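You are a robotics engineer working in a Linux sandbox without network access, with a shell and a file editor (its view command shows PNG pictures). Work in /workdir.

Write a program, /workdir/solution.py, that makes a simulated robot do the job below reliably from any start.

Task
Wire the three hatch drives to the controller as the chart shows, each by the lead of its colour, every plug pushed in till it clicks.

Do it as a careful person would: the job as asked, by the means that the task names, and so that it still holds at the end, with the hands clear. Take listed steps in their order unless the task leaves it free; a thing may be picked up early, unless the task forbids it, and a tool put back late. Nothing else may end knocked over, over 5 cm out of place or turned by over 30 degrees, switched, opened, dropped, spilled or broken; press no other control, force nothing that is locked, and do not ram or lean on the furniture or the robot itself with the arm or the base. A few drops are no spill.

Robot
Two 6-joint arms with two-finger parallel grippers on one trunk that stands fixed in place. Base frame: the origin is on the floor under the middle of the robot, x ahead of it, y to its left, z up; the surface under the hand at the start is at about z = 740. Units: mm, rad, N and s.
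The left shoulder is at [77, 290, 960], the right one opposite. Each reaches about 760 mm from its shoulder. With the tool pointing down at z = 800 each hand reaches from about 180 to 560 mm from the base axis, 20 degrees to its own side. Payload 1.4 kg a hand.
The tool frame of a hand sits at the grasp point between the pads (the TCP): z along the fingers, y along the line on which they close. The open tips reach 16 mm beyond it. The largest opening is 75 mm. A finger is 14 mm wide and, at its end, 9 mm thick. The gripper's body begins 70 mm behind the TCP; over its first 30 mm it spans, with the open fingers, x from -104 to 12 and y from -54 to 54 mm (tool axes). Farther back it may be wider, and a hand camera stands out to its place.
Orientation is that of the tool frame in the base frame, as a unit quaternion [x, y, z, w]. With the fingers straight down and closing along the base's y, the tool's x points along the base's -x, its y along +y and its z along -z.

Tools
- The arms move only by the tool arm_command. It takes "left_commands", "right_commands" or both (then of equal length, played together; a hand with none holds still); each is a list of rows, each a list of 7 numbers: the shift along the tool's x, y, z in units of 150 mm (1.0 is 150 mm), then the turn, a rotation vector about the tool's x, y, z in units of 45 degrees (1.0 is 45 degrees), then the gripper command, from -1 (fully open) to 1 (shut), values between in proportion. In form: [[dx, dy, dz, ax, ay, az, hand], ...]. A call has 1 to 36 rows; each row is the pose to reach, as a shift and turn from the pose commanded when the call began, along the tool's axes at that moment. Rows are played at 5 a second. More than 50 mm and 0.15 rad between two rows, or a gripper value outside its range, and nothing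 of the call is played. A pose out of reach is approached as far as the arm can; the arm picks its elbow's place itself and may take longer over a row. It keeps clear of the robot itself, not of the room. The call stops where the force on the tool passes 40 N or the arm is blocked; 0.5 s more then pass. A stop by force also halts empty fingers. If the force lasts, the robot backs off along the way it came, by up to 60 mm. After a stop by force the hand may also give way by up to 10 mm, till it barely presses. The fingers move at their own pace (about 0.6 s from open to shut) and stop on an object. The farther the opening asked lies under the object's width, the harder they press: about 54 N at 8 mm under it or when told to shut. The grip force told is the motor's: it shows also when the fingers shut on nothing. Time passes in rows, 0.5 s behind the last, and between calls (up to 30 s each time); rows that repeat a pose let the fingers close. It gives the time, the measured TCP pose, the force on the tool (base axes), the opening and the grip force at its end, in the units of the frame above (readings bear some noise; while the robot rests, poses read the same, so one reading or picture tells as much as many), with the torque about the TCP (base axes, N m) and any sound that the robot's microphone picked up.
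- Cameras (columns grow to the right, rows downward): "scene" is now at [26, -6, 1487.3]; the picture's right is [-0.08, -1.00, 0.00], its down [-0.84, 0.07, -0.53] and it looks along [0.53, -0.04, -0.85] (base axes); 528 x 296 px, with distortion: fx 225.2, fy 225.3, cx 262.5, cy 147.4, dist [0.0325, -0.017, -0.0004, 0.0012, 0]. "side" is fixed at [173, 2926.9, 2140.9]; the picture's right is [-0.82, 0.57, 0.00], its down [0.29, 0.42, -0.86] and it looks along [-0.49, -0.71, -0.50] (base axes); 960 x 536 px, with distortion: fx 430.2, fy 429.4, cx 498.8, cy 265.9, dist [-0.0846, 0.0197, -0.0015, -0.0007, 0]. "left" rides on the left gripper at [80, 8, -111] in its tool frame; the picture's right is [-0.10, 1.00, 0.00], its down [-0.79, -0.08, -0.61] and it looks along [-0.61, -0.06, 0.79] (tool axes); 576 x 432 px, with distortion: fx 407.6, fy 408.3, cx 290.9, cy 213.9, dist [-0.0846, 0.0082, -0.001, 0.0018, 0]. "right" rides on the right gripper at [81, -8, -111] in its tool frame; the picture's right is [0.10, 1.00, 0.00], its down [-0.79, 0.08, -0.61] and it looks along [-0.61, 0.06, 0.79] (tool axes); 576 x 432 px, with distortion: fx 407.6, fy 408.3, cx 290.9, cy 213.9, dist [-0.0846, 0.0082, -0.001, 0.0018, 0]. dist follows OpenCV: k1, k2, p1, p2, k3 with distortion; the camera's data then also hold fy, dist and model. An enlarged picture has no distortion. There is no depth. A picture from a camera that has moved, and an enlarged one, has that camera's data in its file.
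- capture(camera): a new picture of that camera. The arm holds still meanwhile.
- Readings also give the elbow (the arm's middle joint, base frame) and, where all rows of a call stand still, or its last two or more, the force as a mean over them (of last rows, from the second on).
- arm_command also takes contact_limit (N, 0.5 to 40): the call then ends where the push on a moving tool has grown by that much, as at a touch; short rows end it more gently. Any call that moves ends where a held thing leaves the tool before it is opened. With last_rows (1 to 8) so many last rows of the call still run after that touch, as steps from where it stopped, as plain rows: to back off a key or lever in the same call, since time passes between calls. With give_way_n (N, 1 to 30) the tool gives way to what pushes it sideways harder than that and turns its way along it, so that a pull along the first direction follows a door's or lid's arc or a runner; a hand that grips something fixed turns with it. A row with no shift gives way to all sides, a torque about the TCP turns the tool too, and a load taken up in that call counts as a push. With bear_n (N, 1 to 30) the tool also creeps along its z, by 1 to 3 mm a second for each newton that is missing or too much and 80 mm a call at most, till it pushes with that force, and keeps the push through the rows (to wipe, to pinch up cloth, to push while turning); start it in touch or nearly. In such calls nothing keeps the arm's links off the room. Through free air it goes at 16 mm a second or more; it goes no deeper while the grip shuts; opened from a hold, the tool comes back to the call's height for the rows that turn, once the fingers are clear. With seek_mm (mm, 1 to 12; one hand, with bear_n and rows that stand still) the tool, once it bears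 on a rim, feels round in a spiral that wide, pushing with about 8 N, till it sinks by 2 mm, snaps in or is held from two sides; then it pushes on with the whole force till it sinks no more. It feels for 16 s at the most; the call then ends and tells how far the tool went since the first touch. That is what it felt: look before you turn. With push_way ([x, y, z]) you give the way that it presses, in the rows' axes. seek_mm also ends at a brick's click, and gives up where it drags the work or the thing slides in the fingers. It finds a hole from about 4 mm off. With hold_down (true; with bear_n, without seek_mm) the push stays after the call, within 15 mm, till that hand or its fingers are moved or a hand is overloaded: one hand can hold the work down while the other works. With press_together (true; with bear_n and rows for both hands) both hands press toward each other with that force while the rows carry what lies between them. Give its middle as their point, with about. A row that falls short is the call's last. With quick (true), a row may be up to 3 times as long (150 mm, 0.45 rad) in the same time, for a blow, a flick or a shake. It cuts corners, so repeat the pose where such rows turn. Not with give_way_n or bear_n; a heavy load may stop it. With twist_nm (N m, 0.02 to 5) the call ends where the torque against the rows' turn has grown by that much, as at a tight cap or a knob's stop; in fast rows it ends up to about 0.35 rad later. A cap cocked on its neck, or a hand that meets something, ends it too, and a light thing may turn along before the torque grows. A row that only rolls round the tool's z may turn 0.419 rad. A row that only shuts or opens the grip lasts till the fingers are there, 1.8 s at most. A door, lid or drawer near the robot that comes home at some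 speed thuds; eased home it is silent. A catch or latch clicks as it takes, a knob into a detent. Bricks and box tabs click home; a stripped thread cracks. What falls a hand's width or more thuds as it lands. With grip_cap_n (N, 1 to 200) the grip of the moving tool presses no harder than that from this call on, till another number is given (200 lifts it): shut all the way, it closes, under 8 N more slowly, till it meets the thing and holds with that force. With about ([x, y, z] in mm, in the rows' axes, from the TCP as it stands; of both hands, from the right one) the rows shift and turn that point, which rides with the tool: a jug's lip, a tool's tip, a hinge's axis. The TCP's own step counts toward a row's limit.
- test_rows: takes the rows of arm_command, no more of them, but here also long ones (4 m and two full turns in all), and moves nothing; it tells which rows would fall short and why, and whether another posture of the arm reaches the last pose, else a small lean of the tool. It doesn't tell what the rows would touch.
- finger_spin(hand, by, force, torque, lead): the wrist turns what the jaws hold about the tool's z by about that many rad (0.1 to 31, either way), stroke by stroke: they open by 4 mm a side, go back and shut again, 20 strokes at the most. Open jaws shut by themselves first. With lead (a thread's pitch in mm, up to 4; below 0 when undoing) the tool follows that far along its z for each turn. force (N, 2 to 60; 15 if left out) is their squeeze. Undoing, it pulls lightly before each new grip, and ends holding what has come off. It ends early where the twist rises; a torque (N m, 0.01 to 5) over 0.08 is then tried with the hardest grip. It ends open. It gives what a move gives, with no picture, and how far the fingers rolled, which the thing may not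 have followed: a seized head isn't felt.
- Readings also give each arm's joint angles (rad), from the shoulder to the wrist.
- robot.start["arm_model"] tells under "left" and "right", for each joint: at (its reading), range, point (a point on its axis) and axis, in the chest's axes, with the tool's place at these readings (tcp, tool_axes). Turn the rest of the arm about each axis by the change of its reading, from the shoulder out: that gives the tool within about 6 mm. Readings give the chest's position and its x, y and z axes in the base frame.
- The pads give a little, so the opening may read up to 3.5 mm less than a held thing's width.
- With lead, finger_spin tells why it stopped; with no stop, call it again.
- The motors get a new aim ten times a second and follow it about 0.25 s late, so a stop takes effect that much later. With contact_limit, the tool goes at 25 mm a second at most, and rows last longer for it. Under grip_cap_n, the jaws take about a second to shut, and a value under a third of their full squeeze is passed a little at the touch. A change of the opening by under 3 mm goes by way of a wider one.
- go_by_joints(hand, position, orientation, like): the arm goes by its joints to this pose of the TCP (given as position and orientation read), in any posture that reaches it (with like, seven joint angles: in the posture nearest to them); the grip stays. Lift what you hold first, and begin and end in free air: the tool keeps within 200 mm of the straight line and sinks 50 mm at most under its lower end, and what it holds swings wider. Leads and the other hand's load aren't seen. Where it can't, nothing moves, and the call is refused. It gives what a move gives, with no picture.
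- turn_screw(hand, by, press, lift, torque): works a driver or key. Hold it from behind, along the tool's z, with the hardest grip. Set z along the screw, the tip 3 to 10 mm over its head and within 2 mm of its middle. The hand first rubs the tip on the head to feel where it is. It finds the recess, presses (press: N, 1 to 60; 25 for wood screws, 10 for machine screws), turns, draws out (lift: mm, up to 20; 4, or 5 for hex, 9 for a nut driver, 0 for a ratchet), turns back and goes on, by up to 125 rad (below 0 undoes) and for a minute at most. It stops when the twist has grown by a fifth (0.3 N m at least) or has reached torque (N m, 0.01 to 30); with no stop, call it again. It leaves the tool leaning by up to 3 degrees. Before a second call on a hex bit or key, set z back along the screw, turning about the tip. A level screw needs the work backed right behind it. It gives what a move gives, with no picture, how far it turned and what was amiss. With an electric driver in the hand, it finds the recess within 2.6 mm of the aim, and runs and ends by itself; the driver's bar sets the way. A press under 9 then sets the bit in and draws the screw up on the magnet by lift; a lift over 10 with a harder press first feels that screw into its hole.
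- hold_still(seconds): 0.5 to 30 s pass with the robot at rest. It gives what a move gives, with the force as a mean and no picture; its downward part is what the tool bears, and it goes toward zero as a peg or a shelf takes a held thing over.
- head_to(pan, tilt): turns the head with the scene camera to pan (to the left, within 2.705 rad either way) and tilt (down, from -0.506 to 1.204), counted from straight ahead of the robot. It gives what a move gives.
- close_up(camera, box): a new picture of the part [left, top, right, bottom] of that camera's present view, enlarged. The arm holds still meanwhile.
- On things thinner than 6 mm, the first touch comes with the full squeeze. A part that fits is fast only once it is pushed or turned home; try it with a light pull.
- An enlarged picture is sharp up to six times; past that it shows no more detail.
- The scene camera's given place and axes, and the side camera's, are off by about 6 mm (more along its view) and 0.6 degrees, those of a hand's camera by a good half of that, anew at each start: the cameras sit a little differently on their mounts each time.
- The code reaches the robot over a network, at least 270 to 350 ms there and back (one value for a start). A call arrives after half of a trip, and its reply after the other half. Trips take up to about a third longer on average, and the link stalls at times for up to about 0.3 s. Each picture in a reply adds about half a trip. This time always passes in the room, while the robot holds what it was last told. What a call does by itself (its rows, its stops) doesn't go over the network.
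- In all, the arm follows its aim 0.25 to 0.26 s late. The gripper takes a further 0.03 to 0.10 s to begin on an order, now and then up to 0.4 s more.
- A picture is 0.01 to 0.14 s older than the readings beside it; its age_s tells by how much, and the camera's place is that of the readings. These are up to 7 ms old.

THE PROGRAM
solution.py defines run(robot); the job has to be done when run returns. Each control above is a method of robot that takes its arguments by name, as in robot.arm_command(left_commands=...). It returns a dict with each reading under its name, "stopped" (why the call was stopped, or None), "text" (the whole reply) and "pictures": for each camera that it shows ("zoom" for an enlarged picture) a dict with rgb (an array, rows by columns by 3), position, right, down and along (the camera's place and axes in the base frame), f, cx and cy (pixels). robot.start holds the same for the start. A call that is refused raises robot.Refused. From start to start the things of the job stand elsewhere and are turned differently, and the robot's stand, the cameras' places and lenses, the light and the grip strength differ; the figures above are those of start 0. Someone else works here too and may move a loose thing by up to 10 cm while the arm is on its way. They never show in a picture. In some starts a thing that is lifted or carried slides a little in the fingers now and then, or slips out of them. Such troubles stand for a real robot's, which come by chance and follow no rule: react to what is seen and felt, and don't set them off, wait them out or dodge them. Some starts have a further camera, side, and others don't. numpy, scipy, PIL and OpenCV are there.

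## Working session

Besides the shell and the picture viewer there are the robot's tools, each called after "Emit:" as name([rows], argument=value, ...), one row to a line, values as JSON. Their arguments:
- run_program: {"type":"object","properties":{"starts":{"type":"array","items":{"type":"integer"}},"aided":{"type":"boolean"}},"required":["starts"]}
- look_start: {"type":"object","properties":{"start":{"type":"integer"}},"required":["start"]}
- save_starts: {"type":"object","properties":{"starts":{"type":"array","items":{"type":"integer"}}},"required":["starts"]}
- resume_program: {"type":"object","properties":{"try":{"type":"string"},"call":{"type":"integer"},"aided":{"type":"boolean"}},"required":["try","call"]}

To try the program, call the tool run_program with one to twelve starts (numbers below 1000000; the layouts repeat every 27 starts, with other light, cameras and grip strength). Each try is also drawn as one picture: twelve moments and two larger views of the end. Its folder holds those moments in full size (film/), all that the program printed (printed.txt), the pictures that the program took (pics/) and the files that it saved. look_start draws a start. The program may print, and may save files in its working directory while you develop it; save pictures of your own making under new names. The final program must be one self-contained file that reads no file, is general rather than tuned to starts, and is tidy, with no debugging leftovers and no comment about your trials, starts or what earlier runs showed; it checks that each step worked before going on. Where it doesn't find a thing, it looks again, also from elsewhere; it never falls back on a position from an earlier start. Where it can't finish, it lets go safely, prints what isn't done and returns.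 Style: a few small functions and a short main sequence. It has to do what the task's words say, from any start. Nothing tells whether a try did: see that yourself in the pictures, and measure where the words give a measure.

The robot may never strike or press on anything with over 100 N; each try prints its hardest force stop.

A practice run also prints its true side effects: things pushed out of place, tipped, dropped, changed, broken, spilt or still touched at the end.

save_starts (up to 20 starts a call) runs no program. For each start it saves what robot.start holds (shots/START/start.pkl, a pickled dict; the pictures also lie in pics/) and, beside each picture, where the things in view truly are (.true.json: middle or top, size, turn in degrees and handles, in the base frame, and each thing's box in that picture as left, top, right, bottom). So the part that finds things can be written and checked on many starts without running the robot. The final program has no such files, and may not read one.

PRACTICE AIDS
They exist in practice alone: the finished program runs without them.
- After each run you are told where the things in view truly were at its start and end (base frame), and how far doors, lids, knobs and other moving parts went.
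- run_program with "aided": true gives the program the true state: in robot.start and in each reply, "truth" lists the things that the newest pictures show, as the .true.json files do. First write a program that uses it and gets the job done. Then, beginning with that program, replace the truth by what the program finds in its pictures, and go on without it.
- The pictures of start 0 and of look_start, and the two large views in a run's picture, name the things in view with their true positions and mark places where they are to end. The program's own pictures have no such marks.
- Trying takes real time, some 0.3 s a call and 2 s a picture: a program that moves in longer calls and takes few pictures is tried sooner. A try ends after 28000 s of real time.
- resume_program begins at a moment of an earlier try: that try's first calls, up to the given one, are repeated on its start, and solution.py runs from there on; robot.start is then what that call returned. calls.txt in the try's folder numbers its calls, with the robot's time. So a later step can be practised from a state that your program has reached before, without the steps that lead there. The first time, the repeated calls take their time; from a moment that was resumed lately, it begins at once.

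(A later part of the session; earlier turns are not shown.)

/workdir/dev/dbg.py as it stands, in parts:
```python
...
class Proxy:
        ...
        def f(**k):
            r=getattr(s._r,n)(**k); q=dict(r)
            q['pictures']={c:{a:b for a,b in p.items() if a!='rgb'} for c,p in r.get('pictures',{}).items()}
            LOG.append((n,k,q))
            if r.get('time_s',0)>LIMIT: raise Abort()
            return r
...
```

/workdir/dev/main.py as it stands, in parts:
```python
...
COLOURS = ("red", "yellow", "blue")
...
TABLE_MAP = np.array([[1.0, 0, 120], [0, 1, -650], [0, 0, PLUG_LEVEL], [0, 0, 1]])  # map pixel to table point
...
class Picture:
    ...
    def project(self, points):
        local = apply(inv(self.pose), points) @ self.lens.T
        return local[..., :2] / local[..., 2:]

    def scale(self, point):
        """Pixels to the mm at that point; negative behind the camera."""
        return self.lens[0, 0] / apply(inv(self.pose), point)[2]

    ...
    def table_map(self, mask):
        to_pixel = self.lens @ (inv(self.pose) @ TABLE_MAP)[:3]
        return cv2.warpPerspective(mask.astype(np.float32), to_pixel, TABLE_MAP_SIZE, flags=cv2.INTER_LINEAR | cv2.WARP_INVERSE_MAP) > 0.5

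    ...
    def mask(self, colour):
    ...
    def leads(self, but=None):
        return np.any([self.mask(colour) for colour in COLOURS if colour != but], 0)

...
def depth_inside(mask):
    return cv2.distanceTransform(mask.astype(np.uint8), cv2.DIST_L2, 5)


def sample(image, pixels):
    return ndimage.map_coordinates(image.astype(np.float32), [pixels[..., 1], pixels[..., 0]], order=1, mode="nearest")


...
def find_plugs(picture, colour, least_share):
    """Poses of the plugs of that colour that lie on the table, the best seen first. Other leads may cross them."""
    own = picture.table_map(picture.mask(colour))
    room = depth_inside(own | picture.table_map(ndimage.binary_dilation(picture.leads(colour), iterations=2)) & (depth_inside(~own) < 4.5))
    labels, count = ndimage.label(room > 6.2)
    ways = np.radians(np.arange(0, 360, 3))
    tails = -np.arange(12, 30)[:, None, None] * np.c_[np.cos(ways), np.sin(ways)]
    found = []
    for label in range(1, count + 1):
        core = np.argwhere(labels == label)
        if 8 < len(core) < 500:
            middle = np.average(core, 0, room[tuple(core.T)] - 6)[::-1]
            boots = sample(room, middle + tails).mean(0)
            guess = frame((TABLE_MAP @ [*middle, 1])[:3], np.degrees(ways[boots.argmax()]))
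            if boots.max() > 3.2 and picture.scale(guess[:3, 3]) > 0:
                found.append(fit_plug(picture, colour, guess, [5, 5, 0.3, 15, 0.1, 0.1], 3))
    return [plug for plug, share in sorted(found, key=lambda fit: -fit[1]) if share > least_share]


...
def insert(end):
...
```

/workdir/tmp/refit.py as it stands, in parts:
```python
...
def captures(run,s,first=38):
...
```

```bash
cd /workdir; sed -n 690,1010p dev/main.py; cat dev/dbg.py
```

```text
    spots: list  # where else to look for it
    room: np.ndarray = None  # table map of the distance to the other leads
    misses: tuple = ()  # where the fingers came up empty since the plug was last held
    seated: bool = False

    def facing(self, x, y=0.0, z=0.0, tilt=0.0):
        return frame(self.socket, pitch=tilt) @ rigid([x, y, z])

    def room_at(self, points):
        return sample(self.room, np.atleast_2d(points)[:, :2] - TABLE_MAP[:2, 2]).min()


def plan(left, right):
    """The six ends, from the middle outward, so that the leads already plugged in run away from the next socket."""
    right.park()
    drives, controller = survey(left), survey(right)
    if drives.sockets()[-1][1] < controller.sockets()[0][1] + 30:
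        raise Trouble("the drives could not be told from the controller")
    chart = read_chart(right, controller.sockets()[1])
    dbg.say("chart", chart)  #D
    ends = []
    for number, (colour, letter) in enumerate(chart):
        for seen, index, name in ((drives, number, f"drive {number + 1}"), (controller, "ABC".index(letter), f"controller {letter}")):
            socket = seen.sockets()[index]
            lies = next((place for place in seen.found(colour) if place[0] < socket[0] - 12), socket * [1, 1, 0] + [-120, 0, PLUG_LEVEL])
            ends.append(End(colour, name, seen.arm, socket, lies, seen.spots()))
    middle = (drives.sockets()[-1][1] + controller.sockets()[0][1]) / 2
    return sorted(ends, key=lambda end: abs(end.socket[1] - middle))


def obstacles(ends):
    """Lower and upper corners of the boxes and of the plugs that stick out of them."""
    boxes = [end.socket + [[0, -47, -50], [120, 47, BOX_TOP - SOCKET_LEVEL]] for end in ends]
    return np.array(boxes + [end.socket + [[-75, -8, -25], [0, 8, 8]] for end in ends if end.seated])


def sight(end, spot):
    """Look at a spot. If the plug is in view, note what lies round it and give what follow_lead gives."""
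    arm = end.arm
    arm.opening = 75
    if arm.face(spot):
        picture = arm.look()
        dbg.show(picture, "find " + end.name)  #D
        for plug in find_plugs(picture, end.colour, 0.4):
            if plug[0, 3] < end.socket[0] - 10 and arm.sign * plug[1, 3] > -80:
                end.lies, end.room = plug[:3, 3], depth_inside(~picture.table_map(picture.leads(end.colour)))
                dbg.say(" found", plug[:3, 3], heading(plug), dbg.truth(end))  #D
                return follow_lead(picture, end.colour, plug)
    return None


def locate(end):
    """Look for the plug where it was last, then all over this arm's side of the table."""
    for spot in [end.lies] + sorted(end.spots, key=lambda spot: norm(spot - end.lies)):
        lead = sight(end, spot)
        if lead:
            return lead if norm(end.lies - spot) < 90 else sight(end, end.lies) or lead
    return None


def leeway(end, plug, grip, boxes):
    """How far the hand stays from the boxes on its way down, and the fingertips from the other leads."""
    tool = plug @ grip.pose
    gap = clearance(np.array([raised(tool, height) for height in (0, 25, 50, 75)]), grip.opening, boxes)
    return gap, end.room_at(apply(tool, FINGERTIP + [*product((0, -8), (-15, -10, 0, 10, 15), [0])]))


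def can_grip(end, plug, grip, boxes, gap, room=1, margin=0.05):
    tool = plug @ grip.pose
    return min(np.subtract(leeway(end, plug, grip, boxes), [gap, room])) >= 0 and all(end.arm.reaches(pose, margin) for pose in (tool, overhead(tool)))


def plugging_grip(end, plug, boxes):
    """A grip from behind that serves for plugging in, if the plug lies well for one."""
    grips = (PLUGGING._replace(pitch=pitch, skew=skew) for pitch in (40, 44) for skew in sorted(range(-20, 21, 4), key=abs))
    return next((grip for grip in grips if can_grip(end, plug, grip, boxes, 5)), None)


def close_on(arm, plug, grip):
    """Lower the open fingers and shut them. Tells how thick the thing between them is."""
    target, arm.opening = plug @ grip.pose, grip.opening
    arm.approach(raised(target, 17), DOWN, within=2)
    arm.advance((arm.tool() - target)[2, 3] * DOWN, pace=5)
    dbg.say(" down", (arm.tool() - target)[:3, 3])  #D
    if norm((arm.tool() - target)[:3, 3] * [1, 1, 0.5]) > 8:
        raise Trouble("the fingers did not get down to the table")
    arm.open_to(0)
    dbg.say(" width", arm.read("grip_width"))  #D
    return arm.read("grip_width")


def awkwardness(end, plug, grip, boxes):
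    gap, room = leeway(end, plug, grip, boxes)
    misses = sum(norm((plug @ grip.pose)[:2, 3] - miss[:2]) < 25 for miss in end.misses)
    return grip.back / 4 + abs(grip.skew) + 1.5 * abs(grip.roll) + grip.flip / 6 + 12 * max(0, 6 - gap) + 8 * max(0, 5 - room) + 25 * misses


def take_lead(end, lead, boxes):
    """Take a plug that lies badly, or its lead, from above."""
    arm = end.arm
    spots = [(lead[0], 4, -2)] + [(lead[back], back, -9) for back in lead if back >= 50]
    ways = product((15, 0, 30, -15), (0, 10, -10, 20, -20, 30, -30), (0, 8, -8, 15, -15), (0, 180))
    options = [(plug, Grip(back, height, *way)) for (plug, back, height), way in product(spots, ways)]
    for plug, grip in sorted(options, key=lambda option: awkwardness(end, *option, boxes)):
        if can_grip(end, plug, grip, boxes, -3, 0):
            dbg.say(" take", tuple(grip), np.array(leeway(end, plug, grip, boxes)), (plug @ grip.pose)[:3, 3])  #D
            arm.opening = grip.opening
            arm.travel(raised(plug @ grip.pose, 30))
            if close_on(arm, centre_on(arm.look(), end.colour, plug, grip.back), grip) < EMPTY_GRIP:
                raise Trouble("the fingers missed the lead")
            dbg.snap(arm, "took")  #D
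            arm.hold = grip.hold
            return arm.rise()
    raise Trouble("the plug lies out of reach")


def pick(end, plug, grip, boxes):
    """Bring the open fingers over the plug, measure it from there, and take it."""
    arm = end.arm
    for _ in range(3):
        above = raised(plug @ grip.pose, 30)
        if norm((above - arm.tool())[:3] * [40, 40, 40, 1]) < 14:
            break
        arm.opening = grip.opening
        arm.travel(above)
        dbg.store(plug=plug, colour=end.colour, kind="hover", arm=arm)  #D
        plug, share = fit_lying_plug(arm.zoom(plug[:3, 3], 75), end.colour, plug)
        dbg.keep(f"hover {end.name}"); dbg.say(" hover", tuple(grip)[2:], plug[:3, 3], heading(plug), "tilt", np.degrees(plug[2, :2]), f"{share:.2f}", dbg.truth(end))  #D
        if share < 0.4:
            raise Trouble("the plug was not where it had been seen")
        if not can_grip(end, plug, grip, boxes, 1, 0, 0.02):
            grip = plugging_grip(end, plug, boxes)
        if grip is None:
            raise Trouble("the plug lies badly")
    if not 11 < close_on(arm, plug, grip) < 19:
        raise Trouble("the fingers did not close on the plug alone")
    arm.hold = grip.hold
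    arm.rise()


def check_hold(end):
    """The plug must sit firmly in the fingers, and so that they stay clear of the box when it is home."""
    arm = end.arm
    if arm.read("grip_width") < 11:
        raise Trouble("the plug slipped out of the fingers")
    along, _, height = apply(inv(arm.hold), FINGERTIP)
    home = end.facing(-BODY[0]) @ inv(arm.hold)
    firm = arm.read("grip_width") < 15.2 and along > -18 and height < 2
    if not (firm and clearance(home, 2 * BODY[1], obstacles([end])) > -1 and arm.reaches(home, 0.01)):
        raise Trouble("the plug needs a new grip")


def measure_hold(end):
    """See how the plug sits in the fingers now: first its place, then its tilt."""
    arm, tool = end.arm, end.arm.tool()
    picture = arm.zoom(arm.held(), 60)
    dbg.store(plug=tool @ arm.hold, colour=end.colour, kind="hold", arm=arm, after=True)  #D
    plug, _ = fit_plug(picture, end.colour, tool @ arm.hold, [4, 0.5, 4, 0.7, 0.7, 0.7], 5)
    plug, share = fit_plug(picture, end.colour, plug, [2, 0.3, 2, 0.5, 4, 0.5], 2)
    dbg.keep(f"hold {end.name}", 1); dbg.say(" hold tip", apply(inv(inv(tool) @ plug), FINGERTIP), "pitch", np.degrees(np.arcsin((inv(tool) @ plug)[2, 0])), f"{share:.2f}", "tilt", np.degrees(plug[2, 0]))  #D
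    if share < 0.15:
        raise Trouble("the plug is not seen in the fingers")
    arm.hold = inv(tool) @ plug
    check_hold(end)


def measure_socket(end, spread, reach):
    """See where the socket is now. Tells how much of its ring was in view."""
    arm = end.arm
    picture = arm.zoom(end.socket, 65)
    dbg.store(socket=end.socket, colour=end.colour, kind="ring", arm=arm, after=True)  #D
    socket, share = fit_ring(picture, end.socket, spread, reach)
    dbg.keep(f"ring {end.name}"); dbg.say(" ring", socket, f"{share:.2f} rel", arm.held() - socket, dbg.truth(end, True))  #D
    if share > 0.25:
        end.socket = socket
    return share


def line_up(end, tilt):
    """Bring the pin just before the socket. From a little below, the ring shows between the fingers."""
    arm = end.arm
    for _ in range(3):
        arm.approach(end.facing(-47, 0, -5, tilt) @ inv(arm.hold), AHEAD, within=2.5)
        measure_hold(end)
        measure_socket(end, [0.7, 2, 2], 3)
        if norm(arm.held() - end.facing(-47, 0, -5, tilt)[:3, 3]) < 5:
            break
    arm.approach(end.facing(-31, tilt=tilt) @ inv(arm.hold), AHEAD, within=1.3)


def press_home(end):
    """Slide the pin in and push, twice, since the click comes a little before the stop. Tells whether it clicked."""
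    arm = end.arm
    arm.sounds.clear()
    dbg.say(" before", arm.held() - end.socket, dbg.peek(end))  #D
    arm.advance((end.socket[0] - 22 - arm.held()[0]) * AHEAD, pace=2.5)
    dbg.say(" slid", arm.held() - end.socket, dbg.peek(end))  #D
    arm.push(end.socket, depth=8.5)
    dbg.say(" first", dbg.peek(end))  #D
    arm.push(end.socket, depth=1.5)
    dbg.say(" second", dbg.peek(end))  #D
    return arm.clicked()


def insert(end):
    arm = end.arm
    check_hold(end)
    for aside in (-22, 22, -38):
        arm.travel(end.facing(-55, arm.sign * aside, 60) @ inv(arm.hold))
        measure_hold(end)
        if measure_socket(end, [5, 5, 4], 8) > 0.6:
            break
    for tilt in (0, 3, 1.5):
        line_up(end, tilt)
        if press_home(end):
            end.seated = True
            return
    raise Trouble("the plug did not click")


def resting_place(end, boxes):
    """A free spot at which the plug can be gripped well. Taken much farther inward than it lay, its lead would buckle."""
    arm = end.arm
    spot = np.array([end.socket[0] - 95, max(arm.sign * end.socket[1], arm.sign * end.lies[1]) - 15, PLUG_LEVEL])
    plugs = [(frame((spot + [x, y, 0]) * [1, arm.sign, 1], arm.sign * (55 + yaw)), norm([x, y, 1.5 * yaw]))
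             for x, y, yaw in product(range(-50, 21, 10), range(-120, 21, 20), (0, -15, 15, -30, 30, 45))]
    plugs = [plug for plug, _ in sorted(plugs, key=lambda option: option[1] + 4 * max(0, 30 - end.room_at(option[0][:3, 3])))]
    for good, plug in product((True, False), plugs):
        tool = plug @ inv(arm.hold)
        if (not good or can_grip(end, plug, PLUGGING, boxes, 12, 0, 0.15)) and clearance(tool, 30, boxes) > 8 and arm.reaches(tool):
            return plug
    return plugs[0]


def let_go(end, boxes):
    """Release the plug, on the table unless it is in its socket, and take the hand away."""
    arm = end.arm
    end.misses = (*end.misses, arm.tool()[:3, 3]) if arm.hold is None else ()
    if not end.seated and arm.hold is not None and arm.read("grip_width") > EMPTY_GRIP:
        if arm.tool()[2, 3] < BOX_TOP:
            arm.move(rigid(-25 * AHEAD) @ arm.tool(), pace=8)
        plug = resting_place(end, boxes)
        dbg.say(" put down", plug[:3, 3], heading(plug))  #D
        arm.travel(raised(plug, 15) @ inv(arm.hold))
        arm.move(raised(plug, 2) @ inv(arm.hold), pace=4)
        end.lies = plug[:3, 3]
    arm.open_to(max(arm.opening, 28))
    arm.rise()


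def plug_in(end, lead, boxes):
    """Plug it in if it lies well; else take it up, to be laid down better."""
    grip = plugging_grip(end, lead[0], boxes) if len(end.misses) < 2 else None
    if grip is None:
        return take_lead(end, lead, boxes)
    pick(end, lead[0], grip, boxes)
    insert(end)


def attempt(step, end, ends):
    """Find the plug, try a step with it, and let go. Tells whether it was found."""
    dbg.say(end.colour, end.name, "try", step.__name__, "t", end.arm.readings["time_s"])  #D
    lead, boxes = locate(end), obstacles(ends)
    if lead is None:
        dbg.say("TROUBLE not found")  #D
        print(f"{end.colour} plug for {end.name}: not found")
        return False
    try:
        step(end, lead, boxes)
    except Trouble as trouble:
        print(f"{end.colour} plug for {end.name}: {trouble}")
        dbg.say("TROUBLE", trouble)  #D
    let_go(end, boxes)
    return True


def still_seated(end):
    place = end.facing(-BODY[0])
    if not end.arm.face(place[:3, 3], 260, (20, 10, 30, 0)):
        return True
    plug, share = fit_plug(end.arm.zoom(place[:3, 3], 90), end.colour, place, [5, 5, 2, 2, 2, 2], 6)
    dbg.keep(f"check {end.name}"); dbg.say("check", end.name, plug[:3, 3] - end.socket, f"{share:.2f}", dbg.truth(end, True))  #D
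    return share > 0.3


def in_turn(ends, arms):
    """The ends one by one, each with the other arm out of the way."""
    for end in ends:
        next(arm for arm in arms if arm is not end.arm).park()
        yield end


def wire(ends, arms):
    """Plugs that lie close under the sockets are drawn back first, before others stick out over them."""
    for end in in_turn([end for end in ends if end.socket[0] - end.lies[0] < 70], arms):
        attempt(take_lead, end, ends)
    for _ in range(3):
        for end in in_turn([end for end in ends if not end.seated], arms):
            for _ in range(7):
                if not attempt(plug_in, end, ends) or end.seated:
                    break
        for end in in_turn(sorted((end for end in ends if end.seated), key=lambda end: end.socket[1]), arms):
            end.seated = still_seated(end)
        if all(end.seated for end in ends):
            return


@dbg.wrap  #D
def run(robot):
    arms, ends = (Arm(robot, "left"), Arm(robot, "right")), []
    try:
        ends = plan(*arms)
        wire(ends, arms)
    except (Trouble, robot.Refused) as trouble:
        print(f"Stopped: {trouble}")
    for arm in arms:
        arm.park()
    missing = [f"{end.colour} lead to {end.name}" for end in ends if not end.seated] if ends else ["all three leads"]
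    print("Not done: " + ", ".join(missing) if missing else "All six plugs clicked home.")
import pickle, time, traceback, numpy as np, cv2
from scipy.spatial.transform import Rotation
np.set_printoptions(precision=1,suppress=True,linewidth=220)
LIMIT=1300; STORE=[]
class Abort(BaseException): pass
LOG=[]; TILES=[]; FITS=[]; OUT=[]; ECHO=False
class Proxy:
    def __init__(s,robot): s._r=robot; s.start=robot.start; s.Refused=robot.Refused; LOG.append(('start',{},robot.start))
    def __getattr__(s,n):
        def f(**k):
            r=getattr(s._r,n)(**k); q=dict(r)
            q['pictures']={c:{a:b for a,b in p.items() if a!='rgb'} for c,p in r.get('pictures',{}).items()}
            LOG.append((n,k,q))
            if r.get('time_s',0)>LIMIT: raise Abort()
            return r
        return f
def say(*a):
    t=f'{len(LOG)-1:3d} '+' '.join(f'{v:.1f}' if isinstance(v,float) else str(v) for v in a); OUT.append(t)
    if ECHO: print(t)
def truth(end,rel=False):
    for n,k,r in LOG[::-1]:
        if n in('capture','close_up'):
            ts=[t for t in r.get('truth',[]) if t['name']==end.colour+' plug']
            if not ts: return ''
            ref=end.socket if rel else end.lies
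            t=min(ts,key=lambda t:np.linalg.norm(np.array(t['centre'])-ref))
            return f"T{np.array(t['centre']).astype(int)} {t['tilt']}"
def fit(p,model,edges,share): FITS.append((p,model,edges,share)); del FITS[:-6]
def tile(im,label):
    im=cv2.resize(im,(384,288),interpolation=cv2.INTER_AREA); cv2.putText(im,f'{len(LOG)-1} {label}',(3,14),0,.5,(0,255,255),1); TILES.append(im)
def show(p,label): tile(p.rgb[...,::-1].copy(),label)
def patch(p):
    n=patch.n=getattr(patch,'n',-1)+1; TILES[-1][-48:,n%3*62:n%3*62+60]=cv2.resize(p,(60,48))[...,None]
def store(arm,after=False,**k): STORE.append(dict(k,call=len(LOG)-1 if after else len(LOG),side=arm.side,errors=arm.errors.copy(),readings={a:b for a,b in arm.readings.items() if a not in('pictures','truth')},hold=arm.hold))
def peek(end):
    if 'truth' not in LOG[0][2]: return ''
    end.arm.zoom(end.arm.held(),60); return truth(end,True)
def keep(label,last=6):
    if not FITS: return
    p=FITS[-1][0]; im=p.rgb[...,::-1].copy()
    for q,m,e,s in FITS[-last:]:
        if q is p:
            for a in m: cv2.circle(im,tuple(np.round(a).astype(int).tolist()),1,(255,0,255),-1)
            for a in e: cv2.circle(im,tuple(np.round(a).astype(int).tolist()),1,(0,255,0),-1)
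    tile(im,label)
def reply(arm):
    r=arm.readings
    odd=[l for l in r['text'].splitlines() if not l.startswith(('time_s','left_','right_','left joints','right joints','chest','head pan','stops so'))]
    if odd: say('   !',' | '.join(odd)[:200])
def moved(arm,tool,within,k):
    if 1: say('   mv',k,(arm.tool()-tool)[:3,3],np.degrees(Rotation.from_matrix(arm.tool()[:3,:3]@tool[:3,:3].T).as_rotvec()))
def save(prefix=''):
    open(prefix+'trace.txt','w').write('\n'.join(OUT)+'\n')
    for k in range(0,len(TILES),20):
        t=TILES[k:k+20]; t+=[t[0]*0]*(-len(t)%5); cv2.imwrite(f'{prefix}dbg{k//20}.jpg',np.vstack([np.hstack(t[i:i+5]) for i in range(0,len(t),5)]))
def wrap(run):
    def go(robot):
        for l in(LOG,TILES,FITS,OUT,STORE): l.clear()
        t=time.process_time()
        try: run(Proxy(robot))
        except Abort: say('ABORT'); print('ABORT')
        except Exception: say(traceback.format_exc()); raise
        finally:
            say('cpu',time.process_time()-t,'time',max(r.get('time_s',0) for _,_,r in LOG))
            if not ECHO: pickle.dump(LOG,open('log.pkl','wb')); pickle.dump(STORE,open('store.pkl','wb')); save()
    return go
def snap(arm,label): show(arm.look(),label)
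```

```bash
cd /workdir; cat tmp/tr.sh; cat tmp/r2.py; bash tmp/tr.sh 029 39; ls runs/029_start39
```

```text
#!/bin/bash
# tr.sh RUN START : one line for each attempt
grep -v -E '  mv|  roll| ring | before | slid | first | second | hover |pressed|snap|blocked|check|sockets|chart|joints allow' /workdir/runs/$1_start$2/trace.txt | cut -c1-110 | sed 's/^ *//' | awk '/ try /{printf "\n"} {printf "%s | ",$0}' | sed 's/| [0-9]* \+/| /g; s/  */ /g; s/ 747\.[0-9]*\]/]/g; s/controller/c/; s/ pitch [-0-9.]* [0-9.]* tilt [-0-9.]*//g; s/\.[0-9]*//g' | cut -c1-${3:-300}; echo
import sys; sys.path.insert(0,'tmp')
from refit import *
import collections
C=collections.Counter(); t0=time.time()
for s in map(int,sys.argv[2:]):
  face=L[s%27][0]
  for i,a,p,T in captures(sys.argv[1],s):
    for c in COLOURS:
        dbg.FITS.clear(); F=[f for f in find_plugs(p,c,0.4) if f[0,3]<face-12]
        ts=[np.array(t['centre']) for t in T if t['name']==c+' plug' and t['centre'][2]<755]
        bad=False
        for f in F:
            d=min([norm((f[:3,3]-t)[:2]) for t in ts]+[99])
            k='ok' if d<12 else 'false'; C[k]+=1
            if k=='false': print(s,i,c,'false',f[:3,3],d); bad=True
        for t in ts:
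            px=p.project(t)
            if 40<px[0]<536 and 30<px[1]<400 and not p.fingers[int(px[1]),int(px[0])] and p.scale(t)>1.1 and px[1]<260 and min([norm((f[:3,3]-t)[:2]) for f in F]+[99])>12: C['miss']+=1; print(s,i,c,'miss',t,px); bad=True
        if bad:
            if dbg.FITS: dbg.keep(f'{s} {i} {c}')
            else: dbg.show(p,f'{s} {i} {c}')
print(C,time.time()-t0); mont()

38 red drive 1 try take_lead t 54 | found [512 292 747 ] 93 T[512 292 747] 90 | take (4, -2, 15, 0, 0, 0) [ 6 144] [512 289 762 ] | centre -1 7 | down [-0 -0 -0] | width 13 | put down [458 277] 55 | 
53 blue drive 3 try plug_in t 148 | found [448 133 747 ] 93 T[449 133 747] 90 | take (50, -9, -15, 0, 0, 0) [48 4] [451 93 751] | centre -2 2 | down [-0 -0 5] | width 3 | put down [439 138] 55 | 
68 blue drive 3 try plug_in t 188 | found [439 148] 65 T[438 147 747] 90 | down [0 0 2] | width 13 | hold tip [-8 -0 -2] | hold tip [-8 -0 -2] | 
99 blue c A try plug_in t 112 | found [ 369 -445] -103 T[ 370 -440 751] 86 | down [-1 1 -0] | width 13 | hold tip [-15 -0 -3] | hold tip [-18 -0 -1] | TROUBLE the plug needs a new grip | put down [ 453 -430] -55 | 
121 blue c A try plug_in t 304 | found [ 449 -429] -52 T[ 452 -425 748] 90 | down [-1 0 -1] | width 13 | hold tip [-11 -1 -6] | hold tip [-12 -0 -6] | 
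148 red c B try plug_in t 359 | found [ 338 -286] -100 T[ 342 -282 747] 90 | take (90, -9, 0, 10, 0, 0) [59 5] [ 359 -204 754] | centre -0 2 | down [0 0 6] | width 2 | put down [ 453 -302] -55 | 
164 red c B try plug_in t 402 | found [ 450 -305] -46 T[ 453 -301 748] 88 | down [0 0 0] | width 13 | hold tip [-11 -0 -4] | hold tip [-10 -0 -4] | 
190 yellow c C try plug_in t 451 | found [ 387 -508] -76 T[ 391 -503 747] 90 | down [-1 0 -1 ] | width 13 | hold tip [-14 -0 -4] | hold tip [-15 -0 -4] | 
218 yellow drive 2 try plug_in t 253 | found [365 90 746] 84 T[363 90 747] 90 | take (4, -2, -15, 0, 0, 0) [89 37] [365 96 758] | centre -1 7 | down [-0 0 -1 ] | width 13 | put down [439 95] 55 | 
235 yellow drive 2 try plug_in t 556 | found [439 95 747 ] 55 T[437 95 747] 90 | down [0 0 2 ] | width 13 | hold tip [-12 0 -2] | hold tip [-11 -0 -3] | 
262 red drive 1 try plug_in t 607 | TROUBLE not found | 
293 red drive 1 try plug_in t 683 | TROUBLE not found | 
324 red drive 1 try plug_in t 757 | found [439 218 746] 75 T[438 216 747] 90 | down [0 1 0] | width 14 | hold tip [-10 -0 -4] | hold tip [-8 0 -4] | cpu 57 time 856 | 

calls.txt
dbg0.jpg
dbg1.jpg
dbg2.jpg
dbg3.jpg
dbg4.jpg
film
film.png
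log.pkl
pics
printed.txt
solution.py
store.pkl
trace.txt
```

View /workdir/runs/029_start39/dbg2.jpg

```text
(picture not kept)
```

```bash
cd /workdir; cat tmp/refit.py | head -50; cat > tmp/m1.py <<'E'
import sys; sys.path.insert(0,'tmp')
from refit import *
for i,a,p,T in captures('029',39):
    if i in (264,266,270):
        t=[np.array(t['centre']) for t in T if t['name']=='red plug' and t['centre'][2]<755][0]
        px=p.project(t).astype(int); print(i,px,p.rgb[px[1],px[0]], p.rgb[px[1]-25,px[0]], p.scale(t))
        m=p.mask('red'); crop=lambda im: cv2.resize(im[max(0,px[1]-40):max(0,px[1]-40)+80,px[0]-60:px[0]+60],None,fx=4,fy=4,interpolation=cv2.INTER_NEAREST)
        cv2.imwrite(f'tmp/m_{i}.png',np.hstack([crop(p.rgb[...,::-1]),crop(np.dstack([m*255]*3).astype(np.uint8))]))
        dbg.FITS.clear(); print(find_plugs(p,'red',0.0), [f[3] for f in dbg.FITS])
cv2.imwrite('tmp/m.png',np.vstack([cv2.imread(f'tmp/m_{i}.png') for i in (264,266,270)]))
E
python3 tmp/m1.py
```

```text
import sys,pickle,glob,json,time,collections; sys.path.insert(0,'dev'); sys.path.insert(0,'tmp')
import main; from main import *
import dbg
from t5 import L
class R: pass
def items(run,s,kinds):
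    d=f'runs/{run}_start{s}'; log=pickle.load(open(d+'/log.pkl','rb')); rob=R(); rob.start=log[0][2]; A={h:Arm(rob,h) for h in('left','right')}
    zs=sorted(glob.glob(d+'/pics/*_zoom.png'),key=lambda f:int(f.split('/')[-1].split('_')[0])); calls=[i for i,l in enumerate(log) if l[0]=='close_up']
    assert len(zs)==len(calls),(len(zs),len(calls))
    F=dict(zip(calls,zs))
    for it in pickle.load(open(d+'/store.pkl','rb')):
        if it['kind'] in kinds and it['call'] in F:
            a=A[it['side']]; a.errors=it['errors']; a.readings=it['readings']; a.hold=it['hold']; r=log[it['call']][2]
            it['arm']=a; it['truth']=[t for t in r.get('truth',[]) if t['name']==it['colour']+' plug']
            it['pic']=lambda a=a,r=r,it=it:Picture(dict(r['pictures']['zoom'],rgb=cv2.imread(F[it['call']])[...,::-1].copy()),a)
            yield it
def mont(name='tmp/m.png',n=5):
    t=dbg.TILES[:20]; t+=[t[0]*0]*(-len(t)%n); cv2.imwrite(name,np.vstack([np.hstack(t[i:i+n]) for i in range(0,len(t),n)]))
def captures(run,s,first=38):
    d=f'runs/{run}_start{s}'; log=pickle.load(open(d+'/log.pkl','rb')); rob=R(); rob.start=log[0][2]; A={h:Arm(rob,h) for h in('left','right')}
    for it in pickle.load(open(d+'/store.pkl','rb')): A[it['side']].errors=it['errors']
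    fs=sorted((f for f in glob.glob(d+'/pics/*.png') if f.endswith(('_left.png','_right.png')) and not f.split('/')[-1].startswith('000')),key=lambda f:int(f.split('/')[-1].split('_')[0]))
    calls=[i for i,l in enumerate(log) if l[0]=='capture']; assert len(fs)==len(calls),(len(fs),len(calls)); F=dict(zip(calls,fs))
    for i,(n,k,r) in enumerate(log):
        if n=='arm_command':
            for a in A.values(): a.readings.update(r)
        if n=='capture' and i>=first:
            a=A[k['camera']]
            yield i,a,Picture(dict(r['pictures'][a.side],rgb=cv2.imread(F[i])[...,::-1].copy()),a),r.get('truth',[])
264 [208  85] [180  84  85] [163 194 206] 1.5310751091421042
[] []
266 [131  58] [165  74  75] [147 174 185] 1.6400134647157714
[] []
270 [383  24] [172  87  91] [18 25 29] 1.7257782402969464
[] []
```

View /workdir/tmp/m.png

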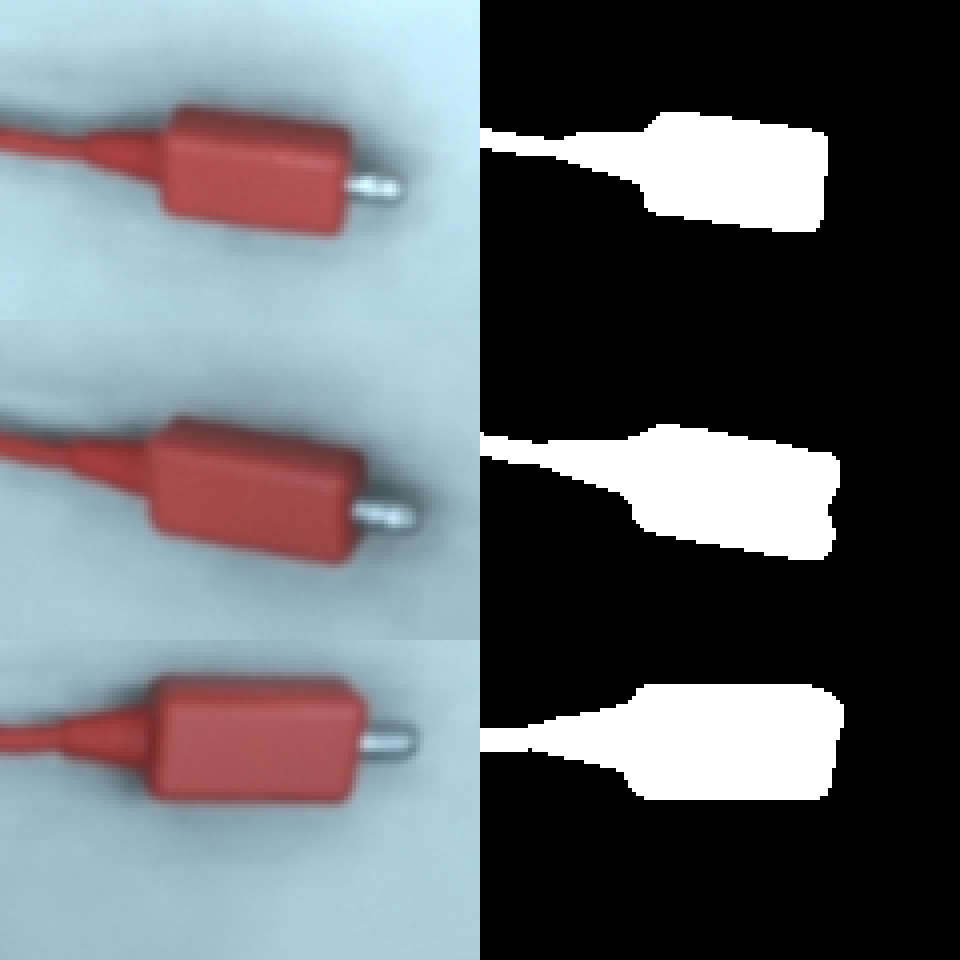

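```bash
cd /workdir; cat > tmp/m2.py <<'E'
import sys; sys.path.insert(0,'tmp')
from refit import *
def cands(picture,colour):
    own = picture.table_map(picture.mask(colour))
    room = depth_inside(own | picture.table_map(ndimage.binary_dilation(picture.leads(colour), iterations=2)) & (depth_inside(~own) < 4.5))
    labels, count = ndimage.label(room > 5.2)
    ways = np.radians(np.arange(0, 360, 3))
    tails = -np.arange(12, 30)[:, None, None] * np.c_[np.cos(ways), np.sin(ways)]
    for label in range(1, count + 1):
        core = np.argwhere(labels == label)
        n=(room[tuple(core.T)]>6.2).sum()
        middle = np.average(core, 0, room[tuple(core.T)] - 5)[::-1]
        boots = sample(room, middle + tails).mean(0)
        yield (TABLE_MAP @ [*middle, 1])[:3], n, room[tuple(core.T)].max(), boots.max()
R_=[]
for run,ss in (('029',(28,33,34,35,37,38,39,41,46,47,51,53)),):
  for s in ss:
    for i,a,p,T in captures(run,s,0):
      for c in COLOURS:
        ts=[np.array(t['centre']) for t in T if t['name']==c+' plug' and t['centre'][2]<755]
        ts=[t for t in ts if p.scale(t)>0.9 and 40<p.project(t)[0]<536 and 30<p.project(t)[1]<230 and p.scale(t)<2.2 and not p.fingers[max(0,int(p.project(t)[1])-25):int(p.project(t)[1])+25,max(0,int(p.project(t)[0])-35):int(p.project(t)[0])+35].any()]
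        if not ts: continue
        C=list(cands(p,c))
        for t in ts:
            near=[k for k in C if norm((k[0]-t)[:2])<15]
            R_.append((s,i,c,*(near[0][1:] if near else (0,0,0))))
for c in COLOURS:
    A=np.array([r[3:] for r in R_ if r[2]==c]); print(c,len(A),np.percentile(A,[0,2,5,25,50,100],axis=0).T.round(2).tolist())
print([ (r[0],r[1],r[2],int(r[3]),round(float(r[4]),1),round(float(r[5]),1)) for r in R_ if r[3]<12 or r[5]<3.3])
E
python3 tmp/m2.py
```

```text
red 137 [[0.0, 94.16, 98.8, 132.0, 162.0, 527.0], [0.0, 8.0, 8.55, 9.39, 10.0, 16.2], [0.0, 3.14, 3.3, 3.85, 4.03, 5.63]]
yellow 107 [[0.0, 71.56, 95.0, 132.0, 171.0, 381.0], [0.0, 8.02, 8.26, 9.2, 10.0, 13.59], [0.0, 3.08, 3.58, 3.99, 4.31, 7.1]]
blue 116 [[0.0, 68.9, 77.0, 118.0, 134.0, 379.0], [5.39, 7.99, 8.0, 9.2, 9.79, 14.8], [2.81, 3.15, 3.32, 3.48, 3.71, 8.63]]
[(28, 108, 'blue', 92, 8.0, 3.3), (33, 26, 'blue', 136, 10.0, 3.3), (33, 34, 'yellow', 0, 5.4, 7.1), (34, 3, 'blue', 75, 8.6, 3.1), (34, 15, 'red', 166, 10.0, 2.3), (34, 17, 'blue', 91, 9.0, 3.1), (34, 79, 'red', 0, 0.0, 0.0), (35, 71, 'red', 82, 8.6, 3.2), (37, 168, 'yellow', 147, 10.0, 2.5), (39, 3, 'yellow', 104, 9.0, 3.1), (39, 40, 'blue', 124, 9.4, 2.8), (39, 70, 'yellow', 70, 8.0, 3.1), (39, 70, 'blue', 0, 5.4, 8.6), (39, 264, 'red', 115, 9.4, 3.2), (39, 266, 'red', 98, 9.0, 3.1), (39, 295, 'red', 118, 9.6, 3.2), (39, 297, 'red', 102, 8.8, 3.1), (41, 118, 'blue', 113, 8.8, 3.3), (51, 49, 'yellow', 0, 0.0, 0.0)]
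```

```bash
cd /workdir; cp dev/main.py dev/main_029.py; sed -i 's/if boots.max() > 3.2 and/if boots.max() > 2.2 and/' dev/main.py; sed -i 's/for i,a,p,T in captures(sys.argv\[1\],s):/for i,a,p,T in captures(sys.argv[1],s,0):/' tmp/r2.py; timeout 560 python3 tmp/r2.py 029 28 33 34 35 37 38 39 41 46 47 51 53 | cut -c1-120 | tail -70
```

```text
28 13 red miss [522. 133. 747.] [52.2 96.4]
28 96 blue miss [ 443. -442.  747.] [299.3 201.8]
28 232 red miss [536.  68. 747.] [219.7 145.8]
28 249 red miss [536.  68. 747.] [192.3  54.4]
28 255 red miss [542.  67. 748.] [228.9  78.5]
28 255 blue false [ 537.7 -402.3  747.3] 99
33 17 yellow false [ 286.4 -160.1  747.4] 13.194728280390633
33 17 blue false [ 390.3 -294.3  747.4] 14.934174565335837
33 156 yellow miss [ 285. -147.  747.] [297.  181.8]
34 73 red false [ 427.3 -343.7  747.3] 13.75376258547265
34 77 red false [ 428.5 -345.6  747.5] 15.817409024098733
34 79 red false [ 430.2 -344.   747.4] 14.593061011625327
34 79 red miss [ 426. -330.  747.] [ 72.9 160.4]
34 81 yellow false [ 355.7 -489.1  747.4] 20.399616854260326
34 176 yellow miss [305.  92. 748.] [292.1 196.3]
35 34 yellow miss [ 386. -261.  747.] [150.8 155.4]
35 137 red miss [ 408. -135.  748.] [295.6 173. ]
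37 131 yellow miss [ 354. -146.  748.] [295.8 176.4]
38 5 red false [358.6 339.8 747.6] 12.41935451520383
38 17 red false [357.9 338.4 747.3] 13.229444573857718
38 17 red false [ 388.1 -281.8  747.5] 18.85779423916768
38 17 red miss [371. 340. 747.] [519.7  94. ]
38 17 yellow false [262.9 129.9 747.1] 12.175530190449326
38 17 yellow miss [272. 138. 747.] [219.5 139.3]
38 17 blue false [399.9 208.  747.4] 13.550135105764822
38 34 red miss [ 387. -263.  747.] [143.6 153.8]
38 107 red miss [ 343. -259.  747.] [186.1  43.3]
38 240 red false [355.3 267.5 747.2] 12.51412325377283
38 240 yellow false [260.7  95.2 747. ] 12.86375264914462
38 240 yellow miss [269. 105. 747.] [266.2 135.4]
38 247 yellow miss [271. 104. 748.] [272.7 196.5]
39 47 red miss [511. 292. 748.] [294.9 190. ]
39 229 yellow miss [363.  90. 748.] [298.4 185.3]
41 65 blue miss [ 476. -176.  750.] [285.4 177. ]
41 126 blue miss [ 393. -198.  748.] [280.3 182.9]
41 141 blue miss [ 409. -214.  748.] [282.8 176.3]
41 186 blue miss [ 410. -220.  748.] [281.6 180.1]
41 209 yellow miss [ 362. -243.  747.] [380.9 187.1]
41 209 blue miss [ 408. -238.  747.] [377.4 232.8]
41 354 blue miss [ 408. -244.  748.] [282.9 170.9]
46 17 red false [ 364.4 -278.2  747.5] 13.292019724025165
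47 46 blue miss [ 480. -363.  748.] [294.6 174.8]
51 49 yellow false [343.8 382.4 747.4] 12.987678371649494
51 49 yellow miss [336. 372. 747.] [494.8 202.5]
51 53 yellow miss [336. 372. 747.] [509.5 254.9]
51 149 red miss [ 298. -255.  748.] [308.1 169.2]
53 46 blue miss [ 421. -359.  747.] [302. 177.]
53 147 yellow miss [ 241. -338.  748.] [304.7 187.7]
53 212 yellow miss [238. 237. 749.] [293.5 182.3]
Counter({'ok': 543, 'miss': 33, 'false': 16}) 189.67860627174377
```

```bash
cd /workdir; bash tmp/tr.sh 029 41 260; bash tmp/tr.sh 029 38 260
```

```text
38 blue drive 3 try take_lead t 54 | found [452 414 746] 93 T[448 413 747] 90 | take (4, -2, 15, 0, 0, 0) [ 6 137] [452 412 762 ] | centre -1 7 | down [-1 -1 0] | width 13 | put down [414 399] 55 | 
56 blue c A try take_lead t 116 | found [ 478 -176] -84 T[ 477 -176 747] 90 | take (4, -2, 30, 0, 15, 0) [6e+00 3e+38] [ 473 -170 761] | centre 2 7 | down [-0 -0 1 ] | width 13 | put down [ 408 -161] -55 | 
72 blue drive 3 try plug_in t 161 | found [406 434] 83 T[399 433 747] 90 | down [-2 -0 1] | width 13 | hold tip [-11 0 -4 ] | hold tip [-11 0 -3] | 
101 blue c A try plug_in t 206 | found [ 384 -213] -117 T[ 383 -213 747] 90 | take (4, -2, -15, 10, 0, 0) [70 3] [ 383 -219 759] | centre 2 7 | down [-2 -1 7] | width 13 | put down [ 398 -198] -70 | 
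116 blue c A try plug_in t 306 | found [ 394 -196] -127 T[ 393 -197 747] 90 | take (4, -2, -15, 20, 0, 0) [58 24] [ 394 -203 759 ] | centre 1 7 | down [1 4 8] | width 13 | put down [ 408 -201] -70 | 
132 blue c A try plug_in t 347 | found [ 409 -212] -116 T[ 408 -213 747] 90 | take (4, -2, 0, 10, 0, 0) [37 30] [ 409 -215 761] | centre 1 7 | down [ 0 -1 0] | width 13 | put down [ 408 -197] -55 | 
147 blue c A try plug_in t 385 | found [ 398 -213] -120 T[ 397 -213 747] 90 | take (4, -2, -15, 10, 0, 0) [53 21] [ 396 -218 759 ] | centre 1 7 | down [ 0 -0 8] | width 13 | put down [ 398 -198] -70 | 
162 blue c A try plug_in t 425 | found [ 397 -206] -120 T[ 394 -207 747] 90 | take (4, -2, -15, 10, 0, 0) [55 11] [ 395 -212 759 ] | centre 0 7 | down [ 0 -0 8] | width 13 | put down [ 408 -211] -70 | 
177 blue c A try plug_in t 464 | found [ 408 -217] -111 T[ 406 -218 747] 90 | take (4, -2, -15, 0, 0, 0) [48 20] [ 406 -223 759] | centre 0 7 | down [ 5 -1 1] | width 13 | put down [ 408 -202] -70 | 
192 blue c A try plug_in t 504 | found [ 396 -229] -121 T[ 395 -229 747] 90 | take (4, -2, -15, 10, 0, 0) [54 10] [ 394 -235 759 ] | centre 1 7 | down [-1 -0 8 ] | width 13 | put down [ 408 -214] -70 | 
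207 red c B try plug_in t 545 | found [ 308 -328] -96 T[ 306 -326 747] 90 | down [-1 -0 0] | width 13 | hold tip [-12 -0 -4] | hold tip [-12 -0 -4] | 
235 yellow c C try plug_in t 602 | found [ 364 -244] -96 T[ 362 -243 747] 90 | down [0 0 0] | width 13 | hold tip [-14 -0 -4] | hold tip [-15 -0 -4] | 
261 yellow drive 2 try plug_in t 267 | found [372 316 746] 89 T[363 315 747] 90 | down [1 0 0] | width 13 | hold tip [-8 0 -5] | hold tip [-8 0 -4] | 
287 red drive 1 try plug_in t 711 | found [436 277 746] 68 T[428 274 747] 90 | take (4, -2, 0, 0, 0, 0) [ 9 38] [437 278 760] | centre -1 8 | down [ 0 -0 -0 ] | width 13 | put down [416 367] 55 | 
303 red drive 1 try plug_in t 747 | found [416 370 747 ] 60 T[408 371 747] 90 | down [ 0 0 -0] | width 13 | hold tip [-12 0 -5] | hold tip [-14 0 -4] | 
343 blue c A try plug_in t 817 | found [ 411 -244] -126 T[ 409 -245 747] 90 | take (4, -2, -15, 10, 0, 0) [ 9 35] [ 409 -250 759 ] | centre 0 7 | down [-1 -1 0] | width 14 | put down [ 378 -229] -55 | 
360 blue c A try plug_in t 875 | found [ 381 -246] -114 T[ 379 -246 748] 90 | take (4, -2, -15, 0, 0, 0) [24 61] [ 379 -251 759 ] | centre 0 7 | down [-2 -0 -0] | width 13 | put down [ 378 -231] -55 | 
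375 blue c A try plug_in t 915 | found [ 380 -255 747 ] -101 T[ 376 -255 750] 90 | down [-0 -0 1 ] | width 13 | hold tip [-25 -1 -2] | TROUBLE the plug needs a new grip | put down [ 398 -260] -55 | 
391 blue c A try plug_in t 957 | found [ 381 -262] -69 T[ 378 -261 750] 90 | down [-0 -0 -1] | width 14 | hold tip [-11 -0 -4] | hold tip [-10 -0 -4] | cpu 86 time 1047 | 


38 blue drive 3 try take_lead t 54 | found [402 213] 88 T[410 217 747] 90 | take (4, -2, 0, 10, 0, 0) [11 12] [401 215 761] | centre 0 7 | down [-1 0 0] | width 13 | put down [343 198] 55 | 
54 red c B try take_lead t 112 | found [ 385 -262] -90 T[ 387 -262 747] 90 | take (50, -9, 15, 0, 0, 0) [ 8 14 ] [ 385 -214 755] | centre 0 2 | down [-0 -0 3] | width 1 | put down [ 352 -250] -55 | 
70 blue drive 3 try plug_in t 151 | found [337 229] 84 T[347 234 747] 90 | down [-2 0 -0] | width 13 | hold tip [-11 0 -5] | hold tip [-11 0 -5] | 
98 blue c A try plug_in t 193 | found [ 408 -350] -67 T[ 410 -348 747] 90 | take (50, -9, 30, 0, 0, 0) [ 8 44] [ 389 -301 755] | centre -1 2 | down [-1 0 3] | width 2 | put down [ 353 -335] -55 | 
113 blue c A try plug_in t 286 | found [ 347 -340] -54 T[ 350 -338 747] 90 | down [ 0 0 -0] | width 13 | hold tip [-14 -0 -5] | hold tip [-15 -0 -5] | 
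140 red c B try plug_in t 341 | found [ 340 -262] -68 T[ 343 -261 747] 90 | down [ 1 -1 0] | width 13 | hold tip [-10 -0 -4] | hold tip [-10 -0 -4] | 
166 yellow c C try plug_in t 394 | found [ 221 -471 747 ] -94 T[ 226 -467 747] 90 | take (70, -9, -15, -30, -15, 180) [ 36 212] [ 235 -393 750] | centre 4 1 | down [ 1 -0 12] | width 0 | TROUBLE the fingers missed the lead | 
177 yellow c C try plug_in t 448 | found [ 222 -470] -94 T[ 226 -467 747] 90 | take (110, -9, -15, 30, -15, 0) [6e+01 3e+38] [ 235 -368 750] | centre 3 2 | down [ 1 0 12] | width 0 | TROUBLE the fingers missed the lead | 
187 yellow c C try plug_in t 497 | found [ 222 -471] -94 T[ 226 -467 747] 90 | take (60, -9, -15, -30, -15, 180) [3e+01 3e+38] [ 235 -403 750] | centre 3 1 | down [ 0 -0 12] | width 0 | TROUBLE the fingers missed the lead | 
197 yellow c C try plug_in t 547 | found [ 220 -479] -101 T[ 225 -475 747] 90 | take (4, -2, -15, -30, -15, 180) [7e+01 3e+38] [ 231 -468 757] | centre 1 7 | down [0 0 7] | width 13 | put down [ 342 -464] -85 | 
212 yellow c C try plug_in t 597 | found [ 348 -482] -64 T[ 351 -478 747] 90 | down [ 0 -0 0] | width 13 | hold tip [-13 -0 -4] | hold tip [-14 -0 -3] | 
238 yellow drive 2 try plug_in t 251 | found [260 95 747 ] 89 T[269 105 747] 90 | take (4, -2, -15, -10, 0, 0) [86 50] [262 101 758] | centre -2 8 | down [0 1 1] | width 13 | put down [319 135] 55 | 
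253 yellow drive 2 try plug_in t 691 | found [319 135] 57 T[326 141 747] 90 | down [1 0 0] | width 13 | hold tip [-10 -0 -4] | hold tip [-10 0 -5 ] | 
279 red drive 1 try plug_in t 742 | found [356 266] 80 T[366 268 747] 90 | down [ 0 0 -0] | width 13 | hold tip [-11 0 -4] | hold tip [-11 -0 -4] | cpu 165 time 840 | 
```

View /workdir/runs/029_start41/dbg1.jpg

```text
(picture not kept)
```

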